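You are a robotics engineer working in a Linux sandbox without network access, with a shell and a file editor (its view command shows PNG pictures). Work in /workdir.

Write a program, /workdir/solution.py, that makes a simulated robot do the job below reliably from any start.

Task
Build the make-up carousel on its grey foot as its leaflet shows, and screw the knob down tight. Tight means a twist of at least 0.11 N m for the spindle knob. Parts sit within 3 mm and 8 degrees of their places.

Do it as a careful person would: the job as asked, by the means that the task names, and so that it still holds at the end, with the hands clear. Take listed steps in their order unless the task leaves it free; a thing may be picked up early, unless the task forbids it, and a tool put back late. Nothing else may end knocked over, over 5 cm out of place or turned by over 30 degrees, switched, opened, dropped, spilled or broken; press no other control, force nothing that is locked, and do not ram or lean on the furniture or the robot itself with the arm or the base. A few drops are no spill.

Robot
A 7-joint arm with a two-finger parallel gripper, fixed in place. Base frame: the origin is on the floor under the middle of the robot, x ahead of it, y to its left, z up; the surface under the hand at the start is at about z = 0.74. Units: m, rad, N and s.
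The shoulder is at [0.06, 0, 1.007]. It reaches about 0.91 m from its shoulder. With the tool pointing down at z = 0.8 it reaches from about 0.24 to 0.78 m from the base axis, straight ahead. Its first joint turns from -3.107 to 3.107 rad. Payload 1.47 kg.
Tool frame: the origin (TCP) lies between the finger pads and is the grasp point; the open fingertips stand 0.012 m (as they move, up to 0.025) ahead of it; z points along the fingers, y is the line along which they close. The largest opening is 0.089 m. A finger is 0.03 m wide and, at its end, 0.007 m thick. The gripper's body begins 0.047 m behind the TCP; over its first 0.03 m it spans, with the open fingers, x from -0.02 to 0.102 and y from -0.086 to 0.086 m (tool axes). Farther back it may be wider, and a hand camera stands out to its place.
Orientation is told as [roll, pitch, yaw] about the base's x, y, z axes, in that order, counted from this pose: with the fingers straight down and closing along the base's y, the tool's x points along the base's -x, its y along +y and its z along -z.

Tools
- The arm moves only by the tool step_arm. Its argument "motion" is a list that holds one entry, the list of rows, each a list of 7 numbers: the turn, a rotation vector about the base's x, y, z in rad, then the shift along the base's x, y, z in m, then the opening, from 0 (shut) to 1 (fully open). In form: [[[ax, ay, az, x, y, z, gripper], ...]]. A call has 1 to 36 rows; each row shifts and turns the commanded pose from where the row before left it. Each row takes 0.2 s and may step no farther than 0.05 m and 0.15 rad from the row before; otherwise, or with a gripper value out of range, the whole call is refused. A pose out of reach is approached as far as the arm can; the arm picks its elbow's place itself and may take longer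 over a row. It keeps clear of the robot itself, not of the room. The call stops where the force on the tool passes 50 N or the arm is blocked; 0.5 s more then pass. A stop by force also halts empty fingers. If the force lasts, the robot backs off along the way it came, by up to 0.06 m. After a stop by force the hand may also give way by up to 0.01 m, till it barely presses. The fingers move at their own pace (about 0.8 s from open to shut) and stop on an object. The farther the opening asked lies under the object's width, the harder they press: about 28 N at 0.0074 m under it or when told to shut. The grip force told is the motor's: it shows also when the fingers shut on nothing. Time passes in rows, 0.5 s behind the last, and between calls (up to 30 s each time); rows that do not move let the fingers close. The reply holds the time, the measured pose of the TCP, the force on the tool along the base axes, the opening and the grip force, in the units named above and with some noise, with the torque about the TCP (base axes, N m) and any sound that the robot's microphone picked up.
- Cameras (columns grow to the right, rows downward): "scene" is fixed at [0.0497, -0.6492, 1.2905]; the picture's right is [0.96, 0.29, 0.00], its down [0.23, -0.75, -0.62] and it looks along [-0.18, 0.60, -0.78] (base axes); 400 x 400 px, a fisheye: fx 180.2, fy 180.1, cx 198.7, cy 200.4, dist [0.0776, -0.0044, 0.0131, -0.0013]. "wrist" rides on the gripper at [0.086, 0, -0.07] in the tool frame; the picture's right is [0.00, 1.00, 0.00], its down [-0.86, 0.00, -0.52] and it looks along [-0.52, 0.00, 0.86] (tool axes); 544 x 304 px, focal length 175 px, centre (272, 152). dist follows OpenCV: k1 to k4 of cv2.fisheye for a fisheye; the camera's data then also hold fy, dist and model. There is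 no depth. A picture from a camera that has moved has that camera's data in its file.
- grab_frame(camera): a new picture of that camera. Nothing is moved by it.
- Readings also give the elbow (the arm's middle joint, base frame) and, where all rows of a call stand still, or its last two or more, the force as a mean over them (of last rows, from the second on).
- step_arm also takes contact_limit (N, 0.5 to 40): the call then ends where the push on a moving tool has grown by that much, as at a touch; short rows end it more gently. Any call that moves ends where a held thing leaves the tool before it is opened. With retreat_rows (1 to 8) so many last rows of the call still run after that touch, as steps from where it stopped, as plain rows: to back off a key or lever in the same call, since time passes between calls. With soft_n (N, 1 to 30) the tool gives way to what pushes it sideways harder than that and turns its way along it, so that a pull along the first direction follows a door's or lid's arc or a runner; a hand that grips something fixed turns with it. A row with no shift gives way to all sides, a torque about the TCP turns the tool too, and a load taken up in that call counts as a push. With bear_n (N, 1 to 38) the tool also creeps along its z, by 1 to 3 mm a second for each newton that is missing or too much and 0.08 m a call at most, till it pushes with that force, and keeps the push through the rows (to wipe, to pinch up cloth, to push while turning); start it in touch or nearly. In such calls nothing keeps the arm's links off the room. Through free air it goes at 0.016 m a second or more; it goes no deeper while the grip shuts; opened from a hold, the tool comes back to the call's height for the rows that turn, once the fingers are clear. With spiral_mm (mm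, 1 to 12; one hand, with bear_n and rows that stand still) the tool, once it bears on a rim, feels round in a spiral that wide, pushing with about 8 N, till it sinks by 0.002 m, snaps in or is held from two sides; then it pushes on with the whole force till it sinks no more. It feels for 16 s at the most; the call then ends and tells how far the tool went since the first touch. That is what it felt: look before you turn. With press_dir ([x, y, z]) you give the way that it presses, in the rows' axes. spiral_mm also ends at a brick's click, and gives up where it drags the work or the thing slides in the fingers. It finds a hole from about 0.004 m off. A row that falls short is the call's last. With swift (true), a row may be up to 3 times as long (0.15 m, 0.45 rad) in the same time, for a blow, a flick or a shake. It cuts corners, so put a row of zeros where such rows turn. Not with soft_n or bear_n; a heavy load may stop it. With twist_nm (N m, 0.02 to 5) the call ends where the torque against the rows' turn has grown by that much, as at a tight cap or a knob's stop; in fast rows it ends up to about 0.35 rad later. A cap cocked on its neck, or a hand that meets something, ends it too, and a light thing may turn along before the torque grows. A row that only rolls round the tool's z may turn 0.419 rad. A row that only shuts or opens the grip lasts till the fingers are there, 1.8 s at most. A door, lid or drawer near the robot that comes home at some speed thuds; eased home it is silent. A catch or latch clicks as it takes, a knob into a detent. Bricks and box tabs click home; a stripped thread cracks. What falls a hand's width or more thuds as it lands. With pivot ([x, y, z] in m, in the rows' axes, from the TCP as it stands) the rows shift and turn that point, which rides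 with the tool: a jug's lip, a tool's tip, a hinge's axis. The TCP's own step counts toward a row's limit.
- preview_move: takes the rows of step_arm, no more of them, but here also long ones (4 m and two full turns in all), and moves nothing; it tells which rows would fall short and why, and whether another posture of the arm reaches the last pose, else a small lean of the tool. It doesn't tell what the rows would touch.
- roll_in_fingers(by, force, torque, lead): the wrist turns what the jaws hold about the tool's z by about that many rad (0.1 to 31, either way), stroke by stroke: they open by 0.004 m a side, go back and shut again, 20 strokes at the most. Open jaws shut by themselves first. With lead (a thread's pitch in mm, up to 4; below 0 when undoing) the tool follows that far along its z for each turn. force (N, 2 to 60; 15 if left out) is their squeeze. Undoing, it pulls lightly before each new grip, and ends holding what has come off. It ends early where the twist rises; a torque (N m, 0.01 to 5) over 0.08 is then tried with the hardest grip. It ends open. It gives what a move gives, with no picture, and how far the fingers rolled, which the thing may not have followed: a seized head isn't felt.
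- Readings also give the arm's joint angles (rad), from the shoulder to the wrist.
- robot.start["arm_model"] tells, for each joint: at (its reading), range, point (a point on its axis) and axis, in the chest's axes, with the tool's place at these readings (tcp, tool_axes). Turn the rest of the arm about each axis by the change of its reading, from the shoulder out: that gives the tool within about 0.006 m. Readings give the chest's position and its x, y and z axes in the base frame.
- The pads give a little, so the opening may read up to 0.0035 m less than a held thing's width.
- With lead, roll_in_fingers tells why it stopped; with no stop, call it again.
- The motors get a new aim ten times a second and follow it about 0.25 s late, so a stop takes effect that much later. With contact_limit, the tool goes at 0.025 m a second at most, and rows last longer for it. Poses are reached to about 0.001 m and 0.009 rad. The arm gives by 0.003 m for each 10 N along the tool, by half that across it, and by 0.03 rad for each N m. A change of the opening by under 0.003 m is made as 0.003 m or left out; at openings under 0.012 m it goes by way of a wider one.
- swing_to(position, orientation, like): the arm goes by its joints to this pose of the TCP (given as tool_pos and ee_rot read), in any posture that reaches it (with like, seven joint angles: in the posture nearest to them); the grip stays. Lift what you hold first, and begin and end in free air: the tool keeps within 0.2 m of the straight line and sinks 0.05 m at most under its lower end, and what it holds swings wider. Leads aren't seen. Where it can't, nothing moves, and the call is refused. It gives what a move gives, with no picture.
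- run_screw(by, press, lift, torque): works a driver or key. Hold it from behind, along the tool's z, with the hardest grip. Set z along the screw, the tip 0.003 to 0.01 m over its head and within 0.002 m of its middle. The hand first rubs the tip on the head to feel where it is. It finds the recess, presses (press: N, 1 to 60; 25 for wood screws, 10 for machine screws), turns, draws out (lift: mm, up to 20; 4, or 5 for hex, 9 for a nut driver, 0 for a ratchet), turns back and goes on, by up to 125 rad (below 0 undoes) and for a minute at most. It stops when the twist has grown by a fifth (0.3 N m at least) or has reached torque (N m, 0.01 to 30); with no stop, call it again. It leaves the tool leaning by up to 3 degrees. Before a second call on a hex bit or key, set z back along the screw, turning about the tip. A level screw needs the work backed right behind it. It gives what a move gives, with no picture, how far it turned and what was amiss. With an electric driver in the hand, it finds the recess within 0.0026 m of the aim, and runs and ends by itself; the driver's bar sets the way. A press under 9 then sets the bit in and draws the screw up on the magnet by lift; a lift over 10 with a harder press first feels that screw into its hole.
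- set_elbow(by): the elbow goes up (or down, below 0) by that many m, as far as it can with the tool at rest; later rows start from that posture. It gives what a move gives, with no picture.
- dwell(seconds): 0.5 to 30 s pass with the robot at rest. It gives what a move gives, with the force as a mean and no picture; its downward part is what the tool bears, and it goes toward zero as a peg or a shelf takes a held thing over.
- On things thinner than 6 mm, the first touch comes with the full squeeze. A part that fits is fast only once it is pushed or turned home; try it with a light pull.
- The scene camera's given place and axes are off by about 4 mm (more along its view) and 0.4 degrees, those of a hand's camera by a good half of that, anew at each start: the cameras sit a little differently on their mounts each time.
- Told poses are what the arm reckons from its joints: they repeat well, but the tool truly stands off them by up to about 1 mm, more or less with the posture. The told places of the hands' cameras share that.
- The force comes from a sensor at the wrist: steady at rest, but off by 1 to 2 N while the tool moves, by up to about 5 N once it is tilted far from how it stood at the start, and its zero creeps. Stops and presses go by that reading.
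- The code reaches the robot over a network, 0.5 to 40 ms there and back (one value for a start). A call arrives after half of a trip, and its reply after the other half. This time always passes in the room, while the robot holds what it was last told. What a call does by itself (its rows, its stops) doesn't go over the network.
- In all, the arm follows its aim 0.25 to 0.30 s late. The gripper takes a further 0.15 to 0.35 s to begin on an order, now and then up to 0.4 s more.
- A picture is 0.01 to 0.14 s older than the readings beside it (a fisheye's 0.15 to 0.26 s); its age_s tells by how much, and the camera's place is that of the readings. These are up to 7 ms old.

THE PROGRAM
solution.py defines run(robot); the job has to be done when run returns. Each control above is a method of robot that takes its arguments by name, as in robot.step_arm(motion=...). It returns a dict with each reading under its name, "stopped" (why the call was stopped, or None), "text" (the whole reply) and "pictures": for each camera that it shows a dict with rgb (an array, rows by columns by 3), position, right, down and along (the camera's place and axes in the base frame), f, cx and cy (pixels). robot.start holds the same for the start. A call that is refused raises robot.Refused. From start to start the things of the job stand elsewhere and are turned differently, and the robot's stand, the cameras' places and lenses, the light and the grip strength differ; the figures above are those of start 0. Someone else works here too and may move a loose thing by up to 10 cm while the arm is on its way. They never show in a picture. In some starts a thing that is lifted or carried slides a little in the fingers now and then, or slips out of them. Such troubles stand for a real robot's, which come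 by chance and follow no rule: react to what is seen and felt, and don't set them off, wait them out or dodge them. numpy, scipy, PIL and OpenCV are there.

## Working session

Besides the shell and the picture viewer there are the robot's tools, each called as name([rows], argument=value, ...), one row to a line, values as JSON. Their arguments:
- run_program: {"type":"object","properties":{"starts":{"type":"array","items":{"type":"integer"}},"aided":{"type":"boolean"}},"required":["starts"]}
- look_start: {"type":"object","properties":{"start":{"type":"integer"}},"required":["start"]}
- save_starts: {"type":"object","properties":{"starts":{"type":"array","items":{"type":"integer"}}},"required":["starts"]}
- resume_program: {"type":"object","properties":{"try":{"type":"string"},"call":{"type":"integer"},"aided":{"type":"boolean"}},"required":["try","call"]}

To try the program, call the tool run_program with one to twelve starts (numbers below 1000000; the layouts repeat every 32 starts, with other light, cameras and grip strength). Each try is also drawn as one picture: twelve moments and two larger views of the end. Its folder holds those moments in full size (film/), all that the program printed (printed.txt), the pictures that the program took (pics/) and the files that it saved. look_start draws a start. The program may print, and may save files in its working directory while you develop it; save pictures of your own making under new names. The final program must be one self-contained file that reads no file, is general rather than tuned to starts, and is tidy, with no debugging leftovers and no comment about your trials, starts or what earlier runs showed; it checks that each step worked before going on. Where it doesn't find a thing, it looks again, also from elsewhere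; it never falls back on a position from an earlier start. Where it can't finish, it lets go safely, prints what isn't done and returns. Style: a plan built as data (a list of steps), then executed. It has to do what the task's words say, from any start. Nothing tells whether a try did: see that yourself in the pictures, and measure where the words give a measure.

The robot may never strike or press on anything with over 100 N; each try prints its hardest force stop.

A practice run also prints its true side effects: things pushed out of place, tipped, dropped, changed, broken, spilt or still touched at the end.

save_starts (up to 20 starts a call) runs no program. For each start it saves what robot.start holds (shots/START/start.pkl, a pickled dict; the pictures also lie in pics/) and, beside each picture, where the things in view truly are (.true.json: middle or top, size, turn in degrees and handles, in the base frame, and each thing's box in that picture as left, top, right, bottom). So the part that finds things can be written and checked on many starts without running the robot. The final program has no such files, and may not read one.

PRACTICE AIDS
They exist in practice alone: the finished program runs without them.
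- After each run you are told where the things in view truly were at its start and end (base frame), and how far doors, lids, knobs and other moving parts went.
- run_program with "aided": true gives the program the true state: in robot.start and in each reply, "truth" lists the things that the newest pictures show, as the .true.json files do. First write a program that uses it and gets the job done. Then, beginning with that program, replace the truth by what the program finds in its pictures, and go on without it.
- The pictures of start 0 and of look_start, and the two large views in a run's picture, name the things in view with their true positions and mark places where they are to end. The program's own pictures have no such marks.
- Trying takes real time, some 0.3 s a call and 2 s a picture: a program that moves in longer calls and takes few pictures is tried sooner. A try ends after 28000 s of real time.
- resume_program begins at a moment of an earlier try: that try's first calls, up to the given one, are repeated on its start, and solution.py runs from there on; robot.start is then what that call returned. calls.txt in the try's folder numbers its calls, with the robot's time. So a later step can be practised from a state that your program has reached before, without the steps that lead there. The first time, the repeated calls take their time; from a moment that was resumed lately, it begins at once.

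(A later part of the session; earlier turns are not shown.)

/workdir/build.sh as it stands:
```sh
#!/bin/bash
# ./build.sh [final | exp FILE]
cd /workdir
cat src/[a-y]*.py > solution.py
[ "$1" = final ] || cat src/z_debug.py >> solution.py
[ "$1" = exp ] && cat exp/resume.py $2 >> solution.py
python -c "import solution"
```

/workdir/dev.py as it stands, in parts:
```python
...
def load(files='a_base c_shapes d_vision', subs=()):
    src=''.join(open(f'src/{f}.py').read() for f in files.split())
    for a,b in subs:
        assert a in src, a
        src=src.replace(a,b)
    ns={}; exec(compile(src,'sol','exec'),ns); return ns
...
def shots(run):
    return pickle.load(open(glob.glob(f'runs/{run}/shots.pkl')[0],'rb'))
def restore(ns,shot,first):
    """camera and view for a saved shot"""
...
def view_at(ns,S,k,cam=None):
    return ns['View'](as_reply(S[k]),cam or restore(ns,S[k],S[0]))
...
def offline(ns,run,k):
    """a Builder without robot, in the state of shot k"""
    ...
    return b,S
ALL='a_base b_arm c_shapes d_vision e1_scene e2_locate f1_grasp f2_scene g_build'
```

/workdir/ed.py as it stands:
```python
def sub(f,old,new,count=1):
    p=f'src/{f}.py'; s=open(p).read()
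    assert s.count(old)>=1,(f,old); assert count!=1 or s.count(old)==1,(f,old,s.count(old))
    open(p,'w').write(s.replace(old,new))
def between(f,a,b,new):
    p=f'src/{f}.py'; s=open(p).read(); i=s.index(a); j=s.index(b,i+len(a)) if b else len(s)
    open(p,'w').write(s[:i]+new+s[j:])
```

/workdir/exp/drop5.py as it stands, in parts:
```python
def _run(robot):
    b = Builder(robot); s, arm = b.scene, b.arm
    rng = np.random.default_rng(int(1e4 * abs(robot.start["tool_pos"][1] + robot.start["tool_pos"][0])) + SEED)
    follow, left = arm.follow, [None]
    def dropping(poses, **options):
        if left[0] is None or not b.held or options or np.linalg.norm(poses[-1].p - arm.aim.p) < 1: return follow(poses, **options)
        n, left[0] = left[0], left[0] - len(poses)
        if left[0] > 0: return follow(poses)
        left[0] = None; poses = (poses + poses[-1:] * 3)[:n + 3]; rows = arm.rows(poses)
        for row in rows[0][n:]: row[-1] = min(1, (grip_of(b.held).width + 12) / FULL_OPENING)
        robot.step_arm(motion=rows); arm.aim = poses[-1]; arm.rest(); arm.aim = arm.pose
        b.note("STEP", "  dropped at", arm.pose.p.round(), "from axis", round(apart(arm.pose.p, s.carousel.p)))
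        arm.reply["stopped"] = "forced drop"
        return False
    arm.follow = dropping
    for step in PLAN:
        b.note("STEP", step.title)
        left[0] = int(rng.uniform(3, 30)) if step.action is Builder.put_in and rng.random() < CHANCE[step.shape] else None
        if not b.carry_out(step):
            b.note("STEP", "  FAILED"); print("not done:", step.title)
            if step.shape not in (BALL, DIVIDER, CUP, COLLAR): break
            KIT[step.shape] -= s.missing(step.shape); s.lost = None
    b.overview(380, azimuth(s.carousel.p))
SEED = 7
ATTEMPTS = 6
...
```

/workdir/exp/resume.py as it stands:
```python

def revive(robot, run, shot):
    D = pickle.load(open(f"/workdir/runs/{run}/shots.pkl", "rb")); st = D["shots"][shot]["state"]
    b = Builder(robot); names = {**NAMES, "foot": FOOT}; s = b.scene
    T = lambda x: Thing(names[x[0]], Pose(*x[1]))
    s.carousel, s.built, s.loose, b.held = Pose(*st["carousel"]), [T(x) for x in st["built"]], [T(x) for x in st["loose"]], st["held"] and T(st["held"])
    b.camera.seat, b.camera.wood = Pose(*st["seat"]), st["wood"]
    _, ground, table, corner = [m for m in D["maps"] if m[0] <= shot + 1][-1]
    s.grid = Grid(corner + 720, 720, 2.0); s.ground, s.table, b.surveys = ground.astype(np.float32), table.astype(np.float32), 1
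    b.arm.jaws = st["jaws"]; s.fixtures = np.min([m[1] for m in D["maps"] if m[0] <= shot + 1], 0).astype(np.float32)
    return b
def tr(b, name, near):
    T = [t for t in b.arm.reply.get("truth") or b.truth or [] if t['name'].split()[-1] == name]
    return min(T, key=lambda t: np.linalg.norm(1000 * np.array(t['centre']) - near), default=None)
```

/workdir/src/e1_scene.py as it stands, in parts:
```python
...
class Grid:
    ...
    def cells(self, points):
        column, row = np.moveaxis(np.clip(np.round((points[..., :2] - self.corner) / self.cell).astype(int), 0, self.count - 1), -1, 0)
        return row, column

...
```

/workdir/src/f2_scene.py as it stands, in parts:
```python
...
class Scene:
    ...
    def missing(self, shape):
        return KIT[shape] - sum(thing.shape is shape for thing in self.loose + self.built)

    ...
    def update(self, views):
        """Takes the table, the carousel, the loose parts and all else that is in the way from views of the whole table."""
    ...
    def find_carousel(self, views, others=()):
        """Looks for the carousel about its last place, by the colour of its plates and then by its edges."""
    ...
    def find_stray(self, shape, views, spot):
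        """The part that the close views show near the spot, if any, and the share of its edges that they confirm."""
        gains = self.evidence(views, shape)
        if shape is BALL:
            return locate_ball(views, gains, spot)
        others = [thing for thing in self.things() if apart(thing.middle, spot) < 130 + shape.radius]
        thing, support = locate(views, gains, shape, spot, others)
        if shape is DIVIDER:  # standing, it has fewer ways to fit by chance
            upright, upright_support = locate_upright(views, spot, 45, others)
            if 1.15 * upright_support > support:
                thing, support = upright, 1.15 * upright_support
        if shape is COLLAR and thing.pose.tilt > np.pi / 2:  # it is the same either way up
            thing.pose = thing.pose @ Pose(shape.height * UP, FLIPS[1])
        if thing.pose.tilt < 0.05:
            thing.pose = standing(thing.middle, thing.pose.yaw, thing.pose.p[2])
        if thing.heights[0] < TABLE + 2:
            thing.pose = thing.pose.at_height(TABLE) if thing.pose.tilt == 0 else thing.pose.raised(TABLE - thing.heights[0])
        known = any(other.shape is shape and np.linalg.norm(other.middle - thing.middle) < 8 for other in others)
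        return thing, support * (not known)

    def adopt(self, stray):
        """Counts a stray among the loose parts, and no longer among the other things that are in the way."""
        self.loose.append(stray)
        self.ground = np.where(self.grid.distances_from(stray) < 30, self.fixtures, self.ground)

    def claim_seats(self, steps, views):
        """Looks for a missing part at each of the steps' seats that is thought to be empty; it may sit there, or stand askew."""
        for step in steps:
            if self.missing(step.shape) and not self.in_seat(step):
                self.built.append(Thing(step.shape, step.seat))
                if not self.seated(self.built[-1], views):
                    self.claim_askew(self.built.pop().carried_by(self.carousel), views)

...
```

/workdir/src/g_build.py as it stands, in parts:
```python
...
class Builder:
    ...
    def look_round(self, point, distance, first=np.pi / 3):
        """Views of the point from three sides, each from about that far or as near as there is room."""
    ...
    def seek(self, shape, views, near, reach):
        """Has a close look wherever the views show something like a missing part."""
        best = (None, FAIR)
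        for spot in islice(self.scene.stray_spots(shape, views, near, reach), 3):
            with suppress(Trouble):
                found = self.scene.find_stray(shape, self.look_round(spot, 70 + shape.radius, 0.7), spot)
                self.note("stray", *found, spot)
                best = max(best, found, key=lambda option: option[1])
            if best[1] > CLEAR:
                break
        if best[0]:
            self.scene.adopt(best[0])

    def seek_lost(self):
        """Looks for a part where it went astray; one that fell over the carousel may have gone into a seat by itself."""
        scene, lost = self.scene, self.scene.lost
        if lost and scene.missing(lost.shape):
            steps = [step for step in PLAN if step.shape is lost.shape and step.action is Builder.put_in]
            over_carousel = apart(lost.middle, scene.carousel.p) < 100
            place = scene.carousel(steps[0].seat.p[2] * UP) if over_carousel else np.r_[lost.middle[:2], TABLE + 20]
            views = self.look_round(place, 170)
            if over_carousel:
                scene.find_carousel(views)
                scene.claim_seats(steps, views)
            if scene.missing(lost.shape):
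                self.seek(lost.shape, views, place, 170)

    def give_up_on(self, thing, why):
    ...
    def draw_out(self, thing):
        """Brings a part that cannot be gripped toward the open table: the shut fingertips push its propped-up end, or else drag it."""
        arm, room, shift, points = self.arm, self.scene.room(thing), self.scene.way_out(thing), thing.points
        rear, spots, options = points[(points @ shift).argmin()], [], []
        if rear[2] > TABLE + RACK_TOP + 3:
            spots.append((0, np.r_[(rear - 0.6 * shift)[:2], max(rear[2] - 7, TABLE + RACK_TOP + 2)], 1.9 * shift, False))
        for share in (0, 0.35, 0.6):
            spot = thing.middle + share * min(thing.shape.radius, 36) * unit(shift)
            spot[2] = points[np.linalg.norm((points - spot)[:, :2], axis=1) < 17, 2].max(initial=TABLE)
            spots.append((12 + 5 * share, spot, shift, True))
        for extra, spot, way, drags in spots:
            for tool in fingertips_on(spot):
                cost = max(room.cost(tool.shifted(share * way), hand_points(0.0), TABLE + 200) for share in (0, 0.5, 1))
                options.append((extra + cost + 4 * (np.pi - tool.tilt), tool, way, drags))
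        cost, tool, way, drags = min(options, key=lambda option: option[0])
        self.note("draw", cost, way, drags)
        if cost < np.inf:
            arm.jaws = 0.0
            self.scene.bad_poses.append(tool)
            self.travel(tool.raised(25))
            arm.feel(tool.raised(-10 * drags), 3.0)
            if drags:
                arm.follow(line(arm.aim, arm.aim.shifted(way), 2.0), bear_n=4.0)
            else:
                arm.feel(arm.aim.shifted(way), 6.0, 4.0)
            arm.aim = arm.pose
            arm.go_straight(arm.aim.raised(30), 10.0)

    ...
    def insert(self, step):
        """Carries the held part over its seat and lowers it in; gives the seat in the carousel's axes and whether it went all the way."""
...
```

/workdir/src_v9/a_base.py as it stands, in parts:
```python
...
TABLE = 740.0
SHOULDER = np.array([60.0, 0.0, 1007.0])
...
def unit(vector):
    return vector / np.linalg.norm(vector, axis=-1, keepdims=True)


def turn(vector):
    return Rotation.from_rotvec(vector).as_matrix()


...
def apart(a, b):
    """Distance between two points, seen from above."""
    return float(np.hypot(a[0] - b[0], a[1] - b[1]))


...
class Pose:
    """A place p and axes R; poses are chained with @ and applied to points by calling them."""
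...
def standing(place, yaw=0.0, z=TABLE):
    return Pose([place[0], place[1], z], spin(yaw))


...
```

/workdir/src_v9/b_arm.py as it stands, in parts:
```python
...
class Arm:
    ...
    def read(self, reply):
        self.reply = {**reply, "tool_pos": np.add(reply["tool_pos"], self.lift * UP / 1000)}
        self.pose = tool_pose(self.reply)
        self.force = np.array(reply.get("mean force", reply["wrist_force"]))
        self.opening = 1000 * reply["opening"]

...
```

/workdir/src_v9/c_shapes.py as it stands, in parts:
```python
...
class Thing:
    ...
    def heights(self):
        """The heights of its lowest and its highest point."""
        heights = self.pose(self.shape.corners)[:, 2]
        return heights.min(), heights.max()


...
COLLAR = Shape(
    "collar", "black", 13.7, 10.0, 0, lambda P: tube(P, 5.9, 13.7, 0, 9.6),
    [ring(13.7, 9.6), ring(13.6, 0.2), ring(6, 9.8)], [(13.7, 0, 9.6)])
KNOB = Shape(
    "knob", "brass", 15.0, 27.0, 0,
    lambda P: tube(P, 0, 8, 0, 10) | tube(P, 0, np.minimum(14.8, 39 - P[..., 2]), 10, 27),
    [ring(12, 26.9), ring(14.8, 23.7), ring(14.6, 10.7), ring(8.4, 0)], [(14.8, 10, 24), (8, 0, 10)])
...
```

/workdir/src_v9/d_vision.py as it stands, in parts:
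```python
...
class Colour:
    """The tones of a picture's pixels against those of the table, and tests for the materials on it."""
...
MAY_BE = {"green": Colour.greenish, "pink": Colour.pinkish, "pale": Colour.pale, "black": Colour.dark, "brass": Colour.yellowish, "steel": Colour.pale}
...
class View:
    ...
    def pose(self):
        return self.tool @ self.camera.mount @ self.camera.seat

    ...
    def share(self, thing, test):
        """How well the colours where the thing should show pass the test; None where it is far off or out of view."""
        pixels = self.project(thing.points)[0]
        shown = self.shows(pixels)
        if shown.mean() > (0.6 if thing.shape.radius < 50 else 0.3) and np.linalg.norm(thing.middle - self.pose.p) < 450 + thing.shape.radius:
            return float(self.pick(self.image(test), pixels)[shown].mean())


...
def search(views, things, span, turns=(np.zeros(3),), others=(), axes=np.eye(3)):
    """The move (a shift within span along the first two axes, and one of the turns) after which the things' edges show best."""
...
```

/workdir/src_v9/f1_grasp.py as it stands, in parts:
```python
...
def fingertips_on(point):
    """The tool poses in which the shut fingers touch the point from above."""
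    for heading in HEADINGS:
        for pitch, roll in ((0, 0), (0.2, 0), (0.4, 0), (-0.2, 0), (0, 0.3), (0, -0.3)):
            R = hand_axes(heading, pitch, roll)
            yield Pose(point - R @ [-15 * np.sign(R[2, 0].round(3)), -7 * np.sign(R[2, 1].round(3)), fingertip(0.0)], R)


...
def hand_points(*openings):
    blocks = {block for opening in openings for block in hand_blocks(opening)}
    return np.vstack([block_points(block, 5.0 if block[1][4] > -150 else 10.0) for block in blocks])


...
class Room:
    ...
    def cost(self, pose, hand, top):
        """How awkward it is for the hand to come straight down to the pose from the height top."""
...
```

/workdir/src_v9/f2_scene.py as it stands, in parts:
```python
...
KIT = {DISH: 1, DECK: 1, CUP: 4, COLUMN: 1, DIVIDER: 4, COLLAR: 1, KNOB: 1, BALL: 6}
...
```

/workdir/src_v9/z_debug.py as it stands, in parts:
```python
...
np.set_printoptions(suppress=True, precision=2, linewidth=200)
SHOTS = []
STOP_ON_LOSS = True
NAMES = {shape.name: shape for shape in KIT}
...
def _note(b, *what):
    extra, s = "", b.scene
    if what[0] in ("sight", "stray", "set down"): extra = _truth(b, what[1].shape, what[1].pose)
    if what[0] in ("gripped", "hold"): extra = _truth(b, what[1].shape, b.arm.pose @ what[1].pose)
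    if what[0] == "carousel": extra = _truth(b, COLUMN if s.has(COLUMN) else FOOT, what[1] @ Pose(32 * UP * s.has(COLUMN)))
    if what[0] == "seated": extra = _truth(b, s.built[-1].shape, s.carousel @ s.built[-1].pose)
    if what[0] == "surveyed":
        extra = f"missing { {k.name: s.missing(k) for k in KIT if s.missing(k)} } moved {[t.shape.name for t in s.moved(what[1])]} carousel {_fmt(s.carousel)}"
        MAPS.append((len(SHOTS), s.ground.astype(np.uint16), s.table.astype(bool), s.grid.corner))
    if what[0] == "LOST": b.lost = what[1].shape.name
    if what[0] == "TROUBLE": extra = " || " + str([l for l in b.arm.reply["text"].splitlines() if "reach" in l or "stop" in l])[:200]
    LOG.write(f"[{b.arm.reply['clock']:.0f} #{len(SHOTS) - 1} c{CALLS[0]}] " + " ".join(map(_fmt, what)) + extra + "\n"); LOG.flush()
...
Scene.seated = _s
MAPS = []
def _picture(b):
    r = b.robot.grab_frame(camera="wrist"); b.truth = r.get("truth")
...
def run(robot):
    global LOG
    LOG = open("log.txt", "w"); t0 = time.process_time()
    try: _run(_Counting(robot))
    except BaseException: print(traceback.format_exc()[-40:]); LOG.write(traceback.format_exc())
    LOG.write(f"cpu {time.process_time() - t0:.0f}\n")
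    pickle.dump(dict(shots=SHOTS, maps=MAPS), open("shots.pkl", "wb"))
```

```bash
cd /workdir && sed -n '/STEP deck onto/,$p' runs/050_start360/log.txt | grep -v " hold \|  level" | sed -e 's/ r\[[^]]*\]//' -e 's/  */ /g' -e 's/ c[0-9]*\]/]/' | cut -c1-130 | head -48
```

```text
[1775 #251] STEP deck onto the column
[1775 #251] STEP deck onto the column
[1781 #252] sight deck [195.71 800.09 740. ] 0.51 | err [-0.3 0.1 -0. ] mytilt 0 yaw 0 tilt 0
[1783 #253] sight deck [195.69 800.21 740. ] 0.69 | err [-0.3 0.2 0. ] mytilt 0 yaw 0 tilt 0
[1788 #254] gripped deck [-16.43 69.65 31.71] 0.35 | err [ 0.9 1.6 -2. ] mytilt 0 yaw -1 tilt 2
[1789 #254] seat cost 0.19
[1797 #255] carousel [282.44 595.31 740. ] 0.56 | err [-0.6 1.3 0.5] mytilt 0 yaw -2 tilt 0
[1813 #256] lowered -0.60
[1821 #257] carousel [282. 594.91 740. ] 0.55 | err [0. 0.9 0.5] mytilt 0 yaw -1 tilt 0
[1821 #257] STEP collar over the spindle
[1821 #257] STEP collar over the spindle
[1832 #258] sight collar [646.72 442.99 740. ] 0.66 | err [-0.3 -0. -0. ] mytilt 0 yaw 0 tilt 0
[1833 #259] sight collar [646.73 443.46 740. ] 0.42 | err [-0.3 0.5 -0. ] mytilt 0 yaw 0 tilt 0
[1839 #260] gripped collar [-12.56 -0.44 27.75] 0.27 | err [0.1 1.2 0. ] mytilt 0 yaw 0 tilt 0
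[1841 #260] seat cost 1.14
[1849 #260] STEP dropped at [368. 581. 934.] from axis 87
[1849 #260] TROUBLE forced drop || []
[1849 #261] LOST collar [-12.56 -0.44 27.75] [367.7 581. 934.16] r[-2.871, -0.761, -0.594] 
[1874 #264] UNSEATED collar 3 
[1924 #267] stray collar [244.67 601.93 852.62] 0.13 [238. 602.91 853. ]
[1945 #270] stray collar [251.63 643.3 757.8 ] 0.04 [258. 630.91 743. ]
[1982 #281] surveyed missing {'collar': 1} moved [] carousel [282.16 594.72 740. ]
[2032 #284] UNSEATED collar 3 
[2081 #287] stray collar [252.89 635.91 753.12] 0.00 [254.16 622.72 763. ]
[2103 #290] stray collar [367.99 581.35 740. ] 0.56 [369.83 578.76 748. ]
[2103 #290] draw inf [33.81 -9.06 0. ]
[2103 #290] TROUBLE the collar is out of the hand's reach || []
[2128 #293] UNSEATED collar 3 | err [-85.9 13.4 123. ] mytilt 0 yaw 0 tilt 0
[2177 #296] stray collar [245.69 601.43 855.18] 0.15 [237.83 602.76 858. ]
 refused swing_to [-0.13 0.33 1.07] it found no way there; nothing moved
[2217 #307] surveyed missing {'collar': 1} moved [] carousel [282.44 594.16 740. ]
[2272 #310] UNSEATED collar 3 
[2321 #313] stray collar [367.85 583.63 745.65] 0.58 [366.27 582.18 743. ] | err [0.3 0.5 5.2] mytilt 25 yaw 0 tilt 0
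[2321 #313] draw inf [35. 0. 0.]
[2321 #313] TROUBLE the collar is out of the hand's reach || []
[2346 #316] UNSEATED collar 3 
 refused swing_to [-0.22 0.25 1.07] it found no way there; nothing moved
 refused swing_to [-0.26 0.29 1.07] it found no way there; nothing moved
 refused swing_to [-0.3 0.32 1.07] it found no way there; nothing moved
 refused swing_to [-0.19 0.53 1.07] it found no way there; nothing moved
[2414 #327] surveyed missing {'collar': 1} moved [] carousel [282.26 594.22 740. ]
[2464 #330] UNSEATED collar 3 | err [-85.9 13.1 123. ] mytilt 0 yaw 0 tilt 0
[2515 #333] stray collar [256.42 641.92 763.42] 0.12 [254.26 622.22 768. ]
[2551 #336] stray collar [741.66 485.36 778.22] 0.20 [734.14 482.12 763. ]
[2575 #339] stray collar [368.02 581.54 740. ] 0.60 [366.14 578.12 743. ]
[2575 #339] draw inf [-17.5 -30.31 0. ]
[2575 #339] TROUBLE the collar is out of the hand's reach || []
[2610 #342] UNSEATED collar 3 | err [-85.7 13.3 123. ] mytilt 0 yaw 0 tilt 0
```

```bash
cd /workdir && sed -i 's/for share in (0, 0.35, 0.6):/for share in (0, 0.35, 0.6, 1.0):/' src/g_build.py && cat > t68.py <<'E'
import dev,sys,numpy as np
ns=dev.load(dev.ALL,[('        if cost < np.inf:\n            arm.jaws = 0.0','        return cost, tool, way, drags\n        if cost < np.inf:\n            arm.jaws = 0.0')]); globals().update({k:v for k,v in ns.items() if not k.startswith('__')})
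b,S=dev.offline(ns,'050_start360',290); s=b.scene; b.arm=None
th=Thing(COLLAR,standing([368,581.4])); s.adopt(th)
c,tool,way,drags=b.draw_out(th); print(c,tool.p,np.pi-tool.tilt,way,drags, apart(tool([0,0,24]),s.carousel.p))
E
python t68.py; sed -n '/STEP knob onto/,$p' runs/050_start360/log.txt | grep -v " hold " | sed -e 's/ r\[[^]]*\]//' -e 's/  */ /g' -e 's/ c[0-9]*\]/]/' | cut -c1-130 | grep -v "turned\|level" | head -24
```

```text
inf [368.         581.4        772.75863987] 0.0 [33.80740392 -9.05866658  0.        ] True 87.19831165598922
[3104 #388] STEP knob onto the spindle
[3104 #388] STEP knob onto the spindle
[3123 #389] sight knob [137.19 494.47 740. ] 0.48 | err [-0.8 0.5 0.5] mytilt 0 yaw 0 tilt 0
[3125 #390] sight knob [137.36 494.49 740. ] 0.40 | err [-0.6 0.5 0.5] mytilt 0 yaw 0 tilt 0
[3162 #391] gripped knob [-0.31 0.12 34.86] 0.40 | err [-0.2 0.2 -0.5] mytilt 0 yaw 0 tilt 0
[3164 #391] seat cost 0.02
[3170 #391] STEP dropped at [249. 577. 946.] from axis 37
[3170 #391] TROUBLE forced drop || []
[3170 #392] LOST knob [-0.31 0.12 34.86] [249.3 577. 945.66] r[-2.523, -1.87, -0.007] 
[3198 #395] UNSEATED knob 3 | err [124.5 65.6 140.8] mytilt 0 yaw 0 tilt 90
[3254 #398] stray knob [146.4 521.07 755.59] 0.45 [154.14 530.16 748. ] | err [-0.9 0.2 1.1] mytilt 92 yaw 0 tilt 90
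 refused swing_to [-0.19 0.29 1.07] it found no way there; nothing moved
[3306 #409] surveyed missing {} moved [] carousel [283.04 594.42 740. ]
[3345 #410] sight knob [146.35 521.08 755.59] 0.40 | err [-0.9 0.3 1.1] mytilt 92 yaw 0 tilt 90
[3347 #411] sight knob [146.78 520.86 755.59] 0.44 | err [-0.7 0.3 1.1] mytilt 92 yaw 0 tilt 90
[3354 #412] gripped knob [17.44 0.31 15.77] 0.28 | err [-1.3 -0.1 1.1] mytilt 92 yaw 0 tilt 90
[3377 #412] set down knob [ 63.05 655.47 754.76] | err [-108. 123. 0.8] mytilt 90 yaw 0 tilt 90
[3428 #418] stray knob [ 61.11 652.25 756.67] 0.25 [ 42. 648. 743.] | err [-1.3 -0.6 1.4] mytilt 95 yaw 0 tilt 90
 refused swing_to [-0.11 0.34 1.07] it found no way there; nothing moved
[3475 #429] surveyed missing {} moved [] carousel [283.04 594.63 740. ]
[3511 #430] sight knob [ 46.7 653.96 740. ] 0.30 | err [-2.3 2. -0.5] mytilt 0 yaw 0 tilt 90
[3513 #431] sight knob [ 46.96 654.73 740. ] 0.23 | err [-2. 2.7 -0.5] mytilt 0 yaw 0 tilt 90
[3513 #431] TROUBLE the knob is not where it was || []
[3567 #437] stray knob [ 61.2 652.84 757.75] 0.23 [ 42.7 653.96 743. ] | err [-1.1 -0.4 1.8] mytilt 98 yaw 0 tilt 90
```

```bash
cd /workdir && sed -i 's/for share in (0, 0.35, 0.6, 1.0):/for share in (0, 0.35, 0.6, 1.0, 1.35):/' src/g_build.py && python t68.py; sed -n '/STEP knob onto/,$p' runs/050_start360/log.txt | grep -v " hold " | sed -e 's/ r\[[^]]*\]//' -e 's/  */ /g' -e 's/ c[0-9]*\]/]/' | cut -c1-130 | grep -v "turned\|level\|refused" | sed -n 23,52p; python show.py 050_start360 416 417 418
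```

```text
inf [368.         581.4        772.75863987] 0.0 [33.80740392 -9.05866658  0.        ] True 87.19831165598922
[3612 #448] surveyed missing {} moved [] carousel [283.02 594.19 740. ]
[3649 #449] sight knob [ 47.1 652.68 740. ] 0.26 | err [-1.9 0.7 -0.5] mytilt 0 yaw 0 tilt 90
[3652 #450] sight knob [ 45.87 653.94 740. ] 0.23 | err [-3.1 1.9 -0.5] mytilt 0 yaw 0 tilt 90
[3658 #450] TROUBLE the knob is not in the fingers || []
[3658 #451] LOST knob [-0.16 -0.04 34.86] [ 46. 654.2 774.86] r[-1.201, -2.902, -0.004] 
[3712 #457] stray knob [ 59.64 658.12 757.43] 0.26 [ 42.09 654.16 743. ] | err [-1.4 0.3 1.8] mytilt 97 yaw 0 tilt 90
[3763 #468] surveyed missing {} moved [] carousel [282.92 594.47 740. ]
[3801 #469] sight knob [ 46.97 653.17 740. ] 0.35 | err [-2. 1.2 -0.5] mytilt 0 yaw 0 tilt 90
[3803 #470] sight knob [ 47.04 654.06 740. ] 0.25 | err [-2. 2.1 -0.5] mytilt 0 yaw 0 tilt 90
[3809 #471] gripped knob [ 0.59 -1.32 34.56] 0.16 | err [-3.4 2.3 -1.5] mytilt 0 yaw 0 tilt 90
[3811 #471] seat cost 0.15
[3819 #472] carousel [282.38 594.2 740. ] 0.27 | err [-0.6 0.2 0.5] mytilt 0 yaw -1 tilt 0
[3831 #473] lowered 2.60
[3840 #474] lowered 2.70
[3849 #475] lowered 2.60
[3858 #476] lowered 2.60
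[3867 #477] lowered 2.50
[3876 #478] lowered 2.80
[3877 #478] TROUBLE the knob does not go in || []
[3891 #480] seat cost 0.17
[3920 #481] carousel [282.4 594.4 740. ] 0.39 | err [-0.6 0.4 0.5] mytilt 0 yaw -0 tilt 0
[3931 #482] lowered 2.60
[3940 #483] lowered 2.70
[3949 #484] lowered 2.70
[3958 #485] lowered 2.70
[3966 #486] lowered 2.90
[3975 #487] lowered 2.60
[3976 #487] TROUBLE the knob does not go in || []
[3976 #487] STEP FAILED
cpu 1056
```

View /workdir/v/a.png

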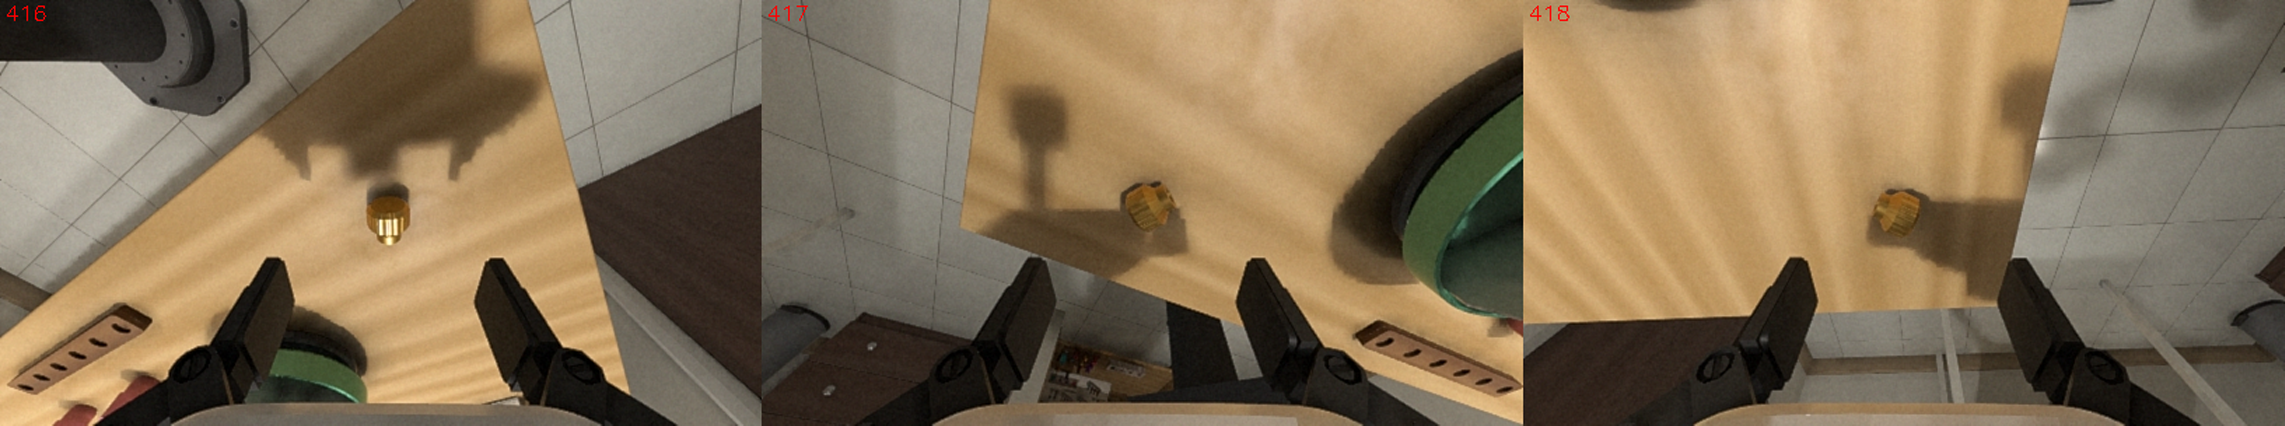

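```bash
cd /workdir && cat > t69.py <<'E'
import dev,sys,glob,numpy as np,pickle,time,re
ns=dev.load(dev.ALL); globals().update({k:v for k,v in ns.items() if not k.startswith('__')})
N={s.name:s for s in KIT}
for f in sorted(glob.glob(f'runs/{sys.argv[1]}/shots.pkl')):
    run=f[5:-10]; R=[]
    for l in open(f'runs/{run}/log.txt'):
        m=re.search(r'#(\d+).* stray (\w+) \[([^]]*)\] r\[([^]]*)\] ([01]\.\d\d)',l)
        if m and m[2]!='ball' and 0.165<float(m[5])<0.31: R.append((m,l))
    if not R: continue
    S=dev.shots(run)['shots']; seen=[]
    for m,l in R:
        k=int(m[1]); th=Thing(N[m[2]],Pose(np.array(m[3].split(),float),turn(np.array(m[4].split(','),float))))
        if any(apart(th.middle,x)<25 for x in seen): continue
        seen.append(th.middle)
        V=[dev.view_at(ns,S,j) for j in (k-2,k-1,k) if 'seek' in S[j]['tag']]
        sh=[x for x in (v.share(th,MAY_BE[th.shape.material]) for v in V) if x is not None]
        e=re.search(r'err \[([^]]*)\] mytilt (\d+).* tilt (\d+)',l)
        print(f'{m[2]:8s}{m[5]} share {np.mean(sh or [0]):.2f} low {th.heights[0]-740:.0f}', e and f'err {np.linalg.norm(np.array(e[1].split(),float)):.0f} {e[2]}/{e[3]}',run[:3]+run[9:],k)
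E
python t69.py '050_*' > v/1.txt & python t69.py '04*' > v/2.txt; wait; cat v/1.txt v/2.txt | sort
```

```text
collar  0.17 share 0.48 low 57 err 74 61/0 0416 449
collar  0.18 share 0.76 low 103 err 46 79/13 047339 124
collar  0.20 share 0.91 low 25 None 050360 336
collar  0.24 share 0.91 low 24 None 046321 101
column  0.18 share 0.79 low 0 err 171 90/90 048347 444
column  0.24 share 0.99 low 18 err 405 133/90 048347 435
divider 0.17 share 1.00 low 19 err 246 119/0 047332 294
divider 0.18 share 0.82 low 13 err 13 118/0 0406 224
divider 0.18 share 0.82 low 13 err 22 90/0 0406 25
divider 0.18 share 1.00 low 184 err 346 91/0 047332 110
divider 0.19 share 0.88 low 121 err 270 109/0 0411 224
divider 0.19 share 0.97 low 0 err 253 110/1 050359 249
divider 0.19 share 0.98 low 9 err 5 10/0 042255 91
divider 0.19 share 1.00 low 123 err 296 97/0 047332 133
divider 0.20 share 0.84 low -0 err 33 101/0 050361 241
divider 0.20 share 0.98 low 11 err 7 53/45 0405 239
divider 0.20 share 0.98 low 123 err 345 97/0 048344 106
divider 0.21 share 0.79 low 18 err 3 3/0 050359 147
divider 0.22 share 0.97 low 3 err 150 89/0 046329 101
divider 0.23 share 0.97 low 0 err 372 105/0 050359 203
divider 0.23 share 0.97 low 16 err 219 105/0 047332 113
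divider 0.23 share 0.97 low 31 err 9 98/65 050356 164
divider 0.23 share 0.99 low 57 err 404 104/0 050359 209
divider 0.25 share 0.77 low 7 err 19 96/0 042226 360
divider 0.27 share 0.96 low 11 err 241 106/0 0416 221
divider 0.28 share 0.98 low 100 err 300 105/0 0416 256
divider 0.30 share 0.95 low -0 err 152 97/0 0406 79
divider 0.30 share 1.00 low 16 err 1 90/90 045226 85
knob    0.19 share 0.00 low -0 err 98 9/90 050359 357
knob    0.19 share 0.07 low 10 err 102 164/90 050359 360
knob    0.25 share 0.86 low 0 err 2 95/90 050360 418
knob    0.26 share 0.08 low 87 err 102 7/90 050359 491
knob    0.26 share 0.76 low 118 err 5 157/90 045226 187
knob    0.27 share 0.77 low -0 None 0405 74
knob    0.27 share 0.86 low 0 err 3 65/90 045226 160
knob    0.30 share 0.39 low 26 err 7 4/90 050359 494
knob    0.30 share 0.85 low -0 err 2 74/180 0419 402
```

```bash
cd /workdir && cat >> t68.py <<'E'
room=s.room(th); u=unit(way)
for off in (13.7,18.5):
    out=[]
    for tool in fingertips_on(np.r_[(th.middle+off*u)[:2],750]):
        P=tool(hand_points(0.0)); cells=room.grid.cells(P); bad=room.widened[0][cells]>=P[:,2]-TABLE
        out.append((bad.sum(),np.pi-tool.tilt,P[bad][:,2].min(initial=999),P[bad][:,2].max(initial=0),room.cost(tool,hand_points(0.0),940)))
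    print(off,np.round(sorted(out)[:4],1))
print(apart(th.middle,SHOULDER))
E
python t68.py
```

```text
inf [368.         581.4        772.75863987] 0.0 [33.80740392 -9.05866658  0.        ] True 87.19831165598922
13.7 [[3.100e+01 4.000e-01 7.578e+02 8.708e+02       inf]
 [4.300e+01 4.000e-01 7.558e+02 8.708e+02       inf]
 [4.800e+01 4.000e-01 7.578e+02 8.708e+02       inf]
 [5.200e+01 4.000e-01 7.558e+02 7.875e+02       inf]]
18.5 [[7.000e+00 3.000e-01 8.563e+02 8.685e+02       inf]
 [7.000e+00 4.000e-01 7.597e+02 7.789e+02       inf]
 [8.000e+00 4.000e-01 7.617e+02 8.320e+02       inf]
 [1.400e+01 3.000e-01 8.313e+02 8.671e+02       inf]]
657.9437361963408
```

```bash
cd /workdir && cat > e.py <<'E'
from ed import *
sub('f1_grasp','((0, 0), (0.2, 0), (0.4, 0), (-0.2, 0), (0, 0.3), (0, -0.3))','((0, 0), (0.2, 0), (0.4, 0), (-0.2, 0), (0, 0.3), (0, -0.3), (0, 0.55), (0, -0.55))')
sub('g_build','for share in (0, 0.35, 0.6, 1.0, 1.35):','for share in (0, 0.35, 0.6, 1.0, 1.2):')
sub('f2_scene','''        if shape is COLLAR and thing.pose.tilt''','''        if shape is KNOB:  # its edges are faint against the wood, so its colour counts too
            support *= 0.5 + np.mean([view.share(thing, Colour.yellowish) or 0.0 for view in views])
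        if shape is COLLAR and thing.pose.tilt''')
sub('g_build','''            views = self.look_round(place, 170)
            if over_carousel:
                scene.find_carousel(views)
                scene.claim_seats(steps, views)
            if scene.missing(lost.shape):
                self.seek(lost.shape, views, place, 170)
''','''            with suppress(Trouble):
                views = self.look_round(place, 170)
                if over_carousel:
                    scene.find_carousel(views)
                    scene.claim_seats(steps, views)
                if scene.missing(lost.shape):
                    self.seek(lost.shape, views, place, 170)
''')
E
python e.py; python t68.py | head -1; grep -E "stray|TROUBLE|LOST|STEP|SEATED|lowered|draw|set down" runs/050_start358/log.txt | sed -n '/STEP divider/,$p' | sed -e 's/ r\[[^]]*\]//' -e 's/  */ /g' -e 's/ c[0-9]*\]/]/' -e 's/ ||.*//' -e 's/\(stray .*\] [01]\.[0-9]*\) \[[^]]*\]/\1/' | cut -c1-120 | uniq | head -50
```

```text
32.450274612311915 [389.6925914  573.7890101  772.83989596] 0.5499999999999998 [33.80740392 -9.05866658  0.        ] True 98.10487133615094
[1080 #169] STEP divider 1 into its groove
[1104 #172] STEP dropped at [477. 346. 946.] from axis 45
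[1104 #172] TROUBLE forced drop
[1104 #173] LOST divider [-0.45 -0.09 60.79] [476.7 345.7 945.59] r[-2.635, 1.707, 0.004] 
[1125 #176] UNSEATED divider 3 | err [-31.1 9.8 16. ] mytilt 0 yaw -49 tilt 66
[1125 #176] UNSEATED divider 3 | err [ 14.9 -35.5 16. ] mytilt 0 yaw -139 tilt 66
[1125 #176] UNSEATED divider 3 | err [-76.5 -36.2 16. ] mytilt 0 yaw 41 tilt 66
[1125 #176] UNSEATED divider 3 | err [-30.5 -81.6 16. ] mytilt 0 yaw 131 tilt 66
[1209 #190] UNSEATED divider 3 | err [-30.4 10.2 16. ] mytilt 0 yaw -49 tilt 66
[1209 #190] UNSEATED divider 3 | err [ 15.1 -35.7 16. ] mytilt 0 yaw -139 tilt 66
[1209 #190] UNSEATED divider 3 | err [-76.3 -35.3 16. ] mytilt 0 yaw 41 tilt 66
[1209 #190] UNSEATED divider 3 | err [-30.8 -81.2 16. ] mytilt 0 yaw 131 tilt 66
[1241 #193] stray divider [497.41 365.93 774.01] 0.56 | err [ 0.4 -0.7 0.3] mytilt 66 yaw -1 tilt 66
[1275 #196] set down divider [262.97 398.21 749.24] | err [-245. 60. -36.8] mytilt 90 yaw -63 tilt 66
[1275 #196] TROUBLE the divider is only half turned over
[1315 #202] stray divider [263.37 398.22 742.09] 0.56 | err [0.4 0. 0.1] mytilt 90 yaw -0 tilt 90
[1419 #218] lowered 0.50
[1427 #219] STEP divider 2 into its groove
[1456 #222] STEP dropped at [501. 310. 981.] from axis 53
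[1456 #222] TROUBLE forced drop
[1456 #223] LOST divider [-0.05 -0.01 60.59] [501.5 310.4 980.99] r[-3.14, 0.067, -0.005] 
[1479 #226] UNSEATED divider 3 | err [ -6.3 -15. 17. ] mytilt 0 yaw -8 tilt 90
[1479 #226] UNSEATED divider 3 | err [-43.6 -46.7 -0. ] mytilt 0 yaw 91 tilt 0
[1479 #226] UNSEATED divider 3 | err [-50.6 -62. 17. ] mytilt 0 yaw -98 tilt 90
[1559 #240] UNSEATED divider 3 | err [ -6.2 -15.1 17. ] mytilt 0 yaw -8 tilt 90
[1559 #240] UNSEATED divider 3 | err [-43.6 -46.9 -0. ] mytilt 0 yaw 91 tilt 0
[1559 #240] UNSEATED divider 3 | err [-50.5 -62.2 17. ] mytilt 0 yaw -98 tilt 90
[1591 #243] stray divider [509.9 299.34 774.2 ] 0.24 | err [ 2.2 0.1 -2.5] mytilt 74 yaw -5 tilt 90
[1612 #246] stray divider [465.27 607.66 772.29] 0.21 | err [ 37.8 228.8 -24.2] mytilt 79 yaw 143 tilt 0
[1639 #249] stray divider [885.87 210.4 803.53] 0.06 | err [170.6 -13.4 34.8] mytilt 78 yaw 153 tilt 0
[1690 #254] lowered 21.10
[1714 #254] set down divider [692. -94. 740.] | err [ 192. -421. -15.] mytilt 0 yaw 155 tilt 90
[1714 #254] TROUBLE the divider does not go in
[1738 #257] UNSEATED divider 3 | err [ -5.1 -14.9 17. ] mytilt 0 yaw -9 tilt 90
[1738 #257] UNSEATED divider 3 | err [-43.5 -47. -0. ] mytilt 0 yaw 91 tilt 0
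[1738 #257] UNSEATED divider 3 | err [-49.2 -62.1 17. ] mytilt 0 yaw -99 tilt 90
[1831 #271] UNSEATED divider 3 | err [ -4.8 -14.7 17. ] mytilt 0 yaw -9 tilt 90
[1831 #271] UNSEATED divider 3 | err [-43.1 -47.4 -0. ] mytilt 0 yaw 91 tilt 0
[1831 #271] UNSEATED divider 3 | err [-48.6 -62.2 17. ] mytilt 0 yaw -99 tilt 90
[1866 #274] stray divider [505.15 297.61 785.41] 0.49 | err [0.6 0.1 0.4] mytilt 90 yaw -0 tilt 90
[1903 #277] set down divider [272.04 514.9 750.63] | err [12. 94. 8.6] mytilt 90 yaw 45 tilt 90
[1903 #277] TROUBLE the divider is only half turned over
[1946 #283] stray divider [272.15 514.24 742.06] 0.50 | err [ 0.2 -0.8 0.1] mytilt 90 yaw 0 tilt 90
[2051 #299] lowered -0.20
[2059 #300] STEP divider 3 into its groove
[2082 #303] STEP dropped at [232. 398. 793.] from axis 233
[2082 #303] TROUBLE forced drop
[2082 #304] LOST divider [ 7.64 29.89 19.92] [232.4 398.5 793.09] r[-2.488, -1.916, -0.002] 
[2125 #310] stray divider [264.72 397.1 742.04] 0.54 | err [-0.4 -0.6 0.1] mytilt 90 yaw -0 tilt 90
[2212 #324] set down divider [692. -94. 740.] | err [ 199. -411. -32.] mytilt 0 yaw 156 tilt 0
```

```bash
cd /workdir && for s in 354 355 356 357 358 359 360 361; do echo $s $(grep "^\[" runs/050_start$s/log.txt | tail -1 | cut -c1-24) $(tail -1 runs/050_start$s/calls.txt) $(tail -1 runs/050_start$s/log.txt | cut -c1-12) $(tail -c 150 runs/050_start$s/printed.txt | tr '\n' '|'); done; ls -la runs/050_start354 | head -12; df -h /workdir | tail -1; du -sh runs
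```

```text
354 [4102 #618 c2469] hold k 2472 4107.7 s step_arm [4102 #618 c is out of the hand's reach|not done: divider 2 into its groove|gave up, as the divider is out of the hand's reach|not done: divider 4 into its groove|
355 [3229 #424 c1769] carous 1773 3238.9 s grab_frame cpu 591 gave up, as forced drop|not done: divider 4 into its groove|the knob is tight at 0.19 N m|
356 [3520 #445 c1906] carous 1910 3533.7 s grab_frame cpu 640 the knob is tight at 0.17 N m|
357 [4240 #579 c2345] carous 2349 4251.0 s grab_frame cpu 727 gave up, as no ball is to be seen|not done: ball 6 into its seat|the knob is tight at 0.19 N m|
358 [2754 #377 c1667] UNSEAT [2754 #377 c
359 [4119 #517 c2112] STEP 2116 4129.5 s grab_frame cpu 1033 e up, as no divider is to be seen|not done: divider 4 into its groove|gave up, as the knob is out of the hand's reach|not done: knob onto the spindle|
360 [3976 #487 c2063] STEP 2067 3981.5 s grab_frame cpu 1056 ve up, as the collar is out of the hand's reach|not done: collar over the spindle|gave up, as the knob does not go in|not done: knob onto the spindle|
361 [3784 #498 c2075] carous 2079 3800.2 s grab_frame cpu 553 the knob is tight at 0.19 N m|
total 1360
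drwxr-xr-x   4 agent agent    4096 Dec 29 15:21 .
drwxr-xr-x 165 agent agent    4096 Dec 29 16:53 ..
-rw-r--r--   1 agent agent   56248 Jan  1  1970 calls.txt
drwxr-xr-x   2 agent agent    4096 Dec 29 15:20 film
-rw-r--r--   1 agent agent 1118226 Jan  1  1970 film.png
-rw-r--r--   1 agent agent   32577 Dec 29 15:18 log.txt
drwxr-xr-x   2 agent agent   40960 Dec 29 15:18 pics
-rw-r--r--   1 agent agent     316 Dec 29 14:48 printed.txt
-rw-r--r--   1 agent agent  114553 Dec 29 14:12 solution.py
/dev/vda        252G   20G   62G  25% /
17G	runstail: cannot open 'runs/050_start358/calls.txt' for reading: No such file or directory
```

```bash
cd /workdir && cat > e.py <<'E'
from ed import *
sub('z_debug','SHOTS = []\n','''import resource
class _Stream(list):
    file = None
    def append(self, shot):
        self.file = self.file or open("shots.pkl", "wb"); pickle.dump(shot, self.file); self.file.flush(); list.append(self, None)
SHOTS = _Stream()
''')
sub('z_debug','''    LOG.write(f"cpu {time.process_time() - t0:.0f}\\n")
    pickle.dump(dict(shots=SHOTS, maps=MAPS), open("shots.pkl", "wb"))''','''    LOG.write(f"cpu {time.process_time() - t0:.0f} rss {resource.getrusage(resource.RUSAGE_SELF).ru_maxrss // 1024}\\n"); LOG.flush()''')
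sub('z_debug','MAPS.append((len(SHOTS), s.ground.astype(np.uint16), s.table.astype(bool), s.grid.corner))','pickle.dump((len(SHOTS), s.ground.astype(np.uint16), s.table.astype(bool), s.grid.corner), SHOTS.file)')
sub('z_debug','MAPS = []\n','')
s=open('dev.py').read()
s=s.replace('''    return pickle.load(open(glob.glob(f'runs/{run}/shots.pkl')[0],'rb'))
''','''    f=open(glob.glob(f'runs/{run}/shots.pkl')[0],'rb'); D=dict(shots=[],maps=[])
    while True:
        try: x=pickle.load(f)
        except Exception: return D
        if isinstance(x,dict) and 'shots' in x: return x
        D['shots' if isinstance(x,dict) else 'maps'].append(x)
''')
open('dev.py','w').write(s)
s=open('exp/resume.py').read()
s=s.replace('D = pickle.load(open(f"/workdir/runs/{run}/shots.pkl", "rb"));','sys.path.insert(0, "/workdir"); import dev, os; here = os.getcwd(); os.chdir("/workdir"); D = dev.shots(run); os.chdir(here);')
open('exp/resume.py','w').write(s)
E
python e.py; cat > exp/drop6.py <<'E'
E
sed -e 's/^SEED = 7/SEED = 11/' -e 's/^CHANCE = .*/CHANCE = {BALL: 0, DISH: 0, COLUMN: 0, DIVIDER: 0.8, DECK: 0, COLLAR: 0, KNOB: 0, CUP: 0}/' -e 's/rng.uniform(3, 30)/rng.uniform(2, 24)/' -e 's/^    for step in PLAN:/    for step in PLAN[:15]:/' exp/drop5.py > exp/drop6.py; ./build.sh exp exp/drop6.py
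```

```text
(no output)
```

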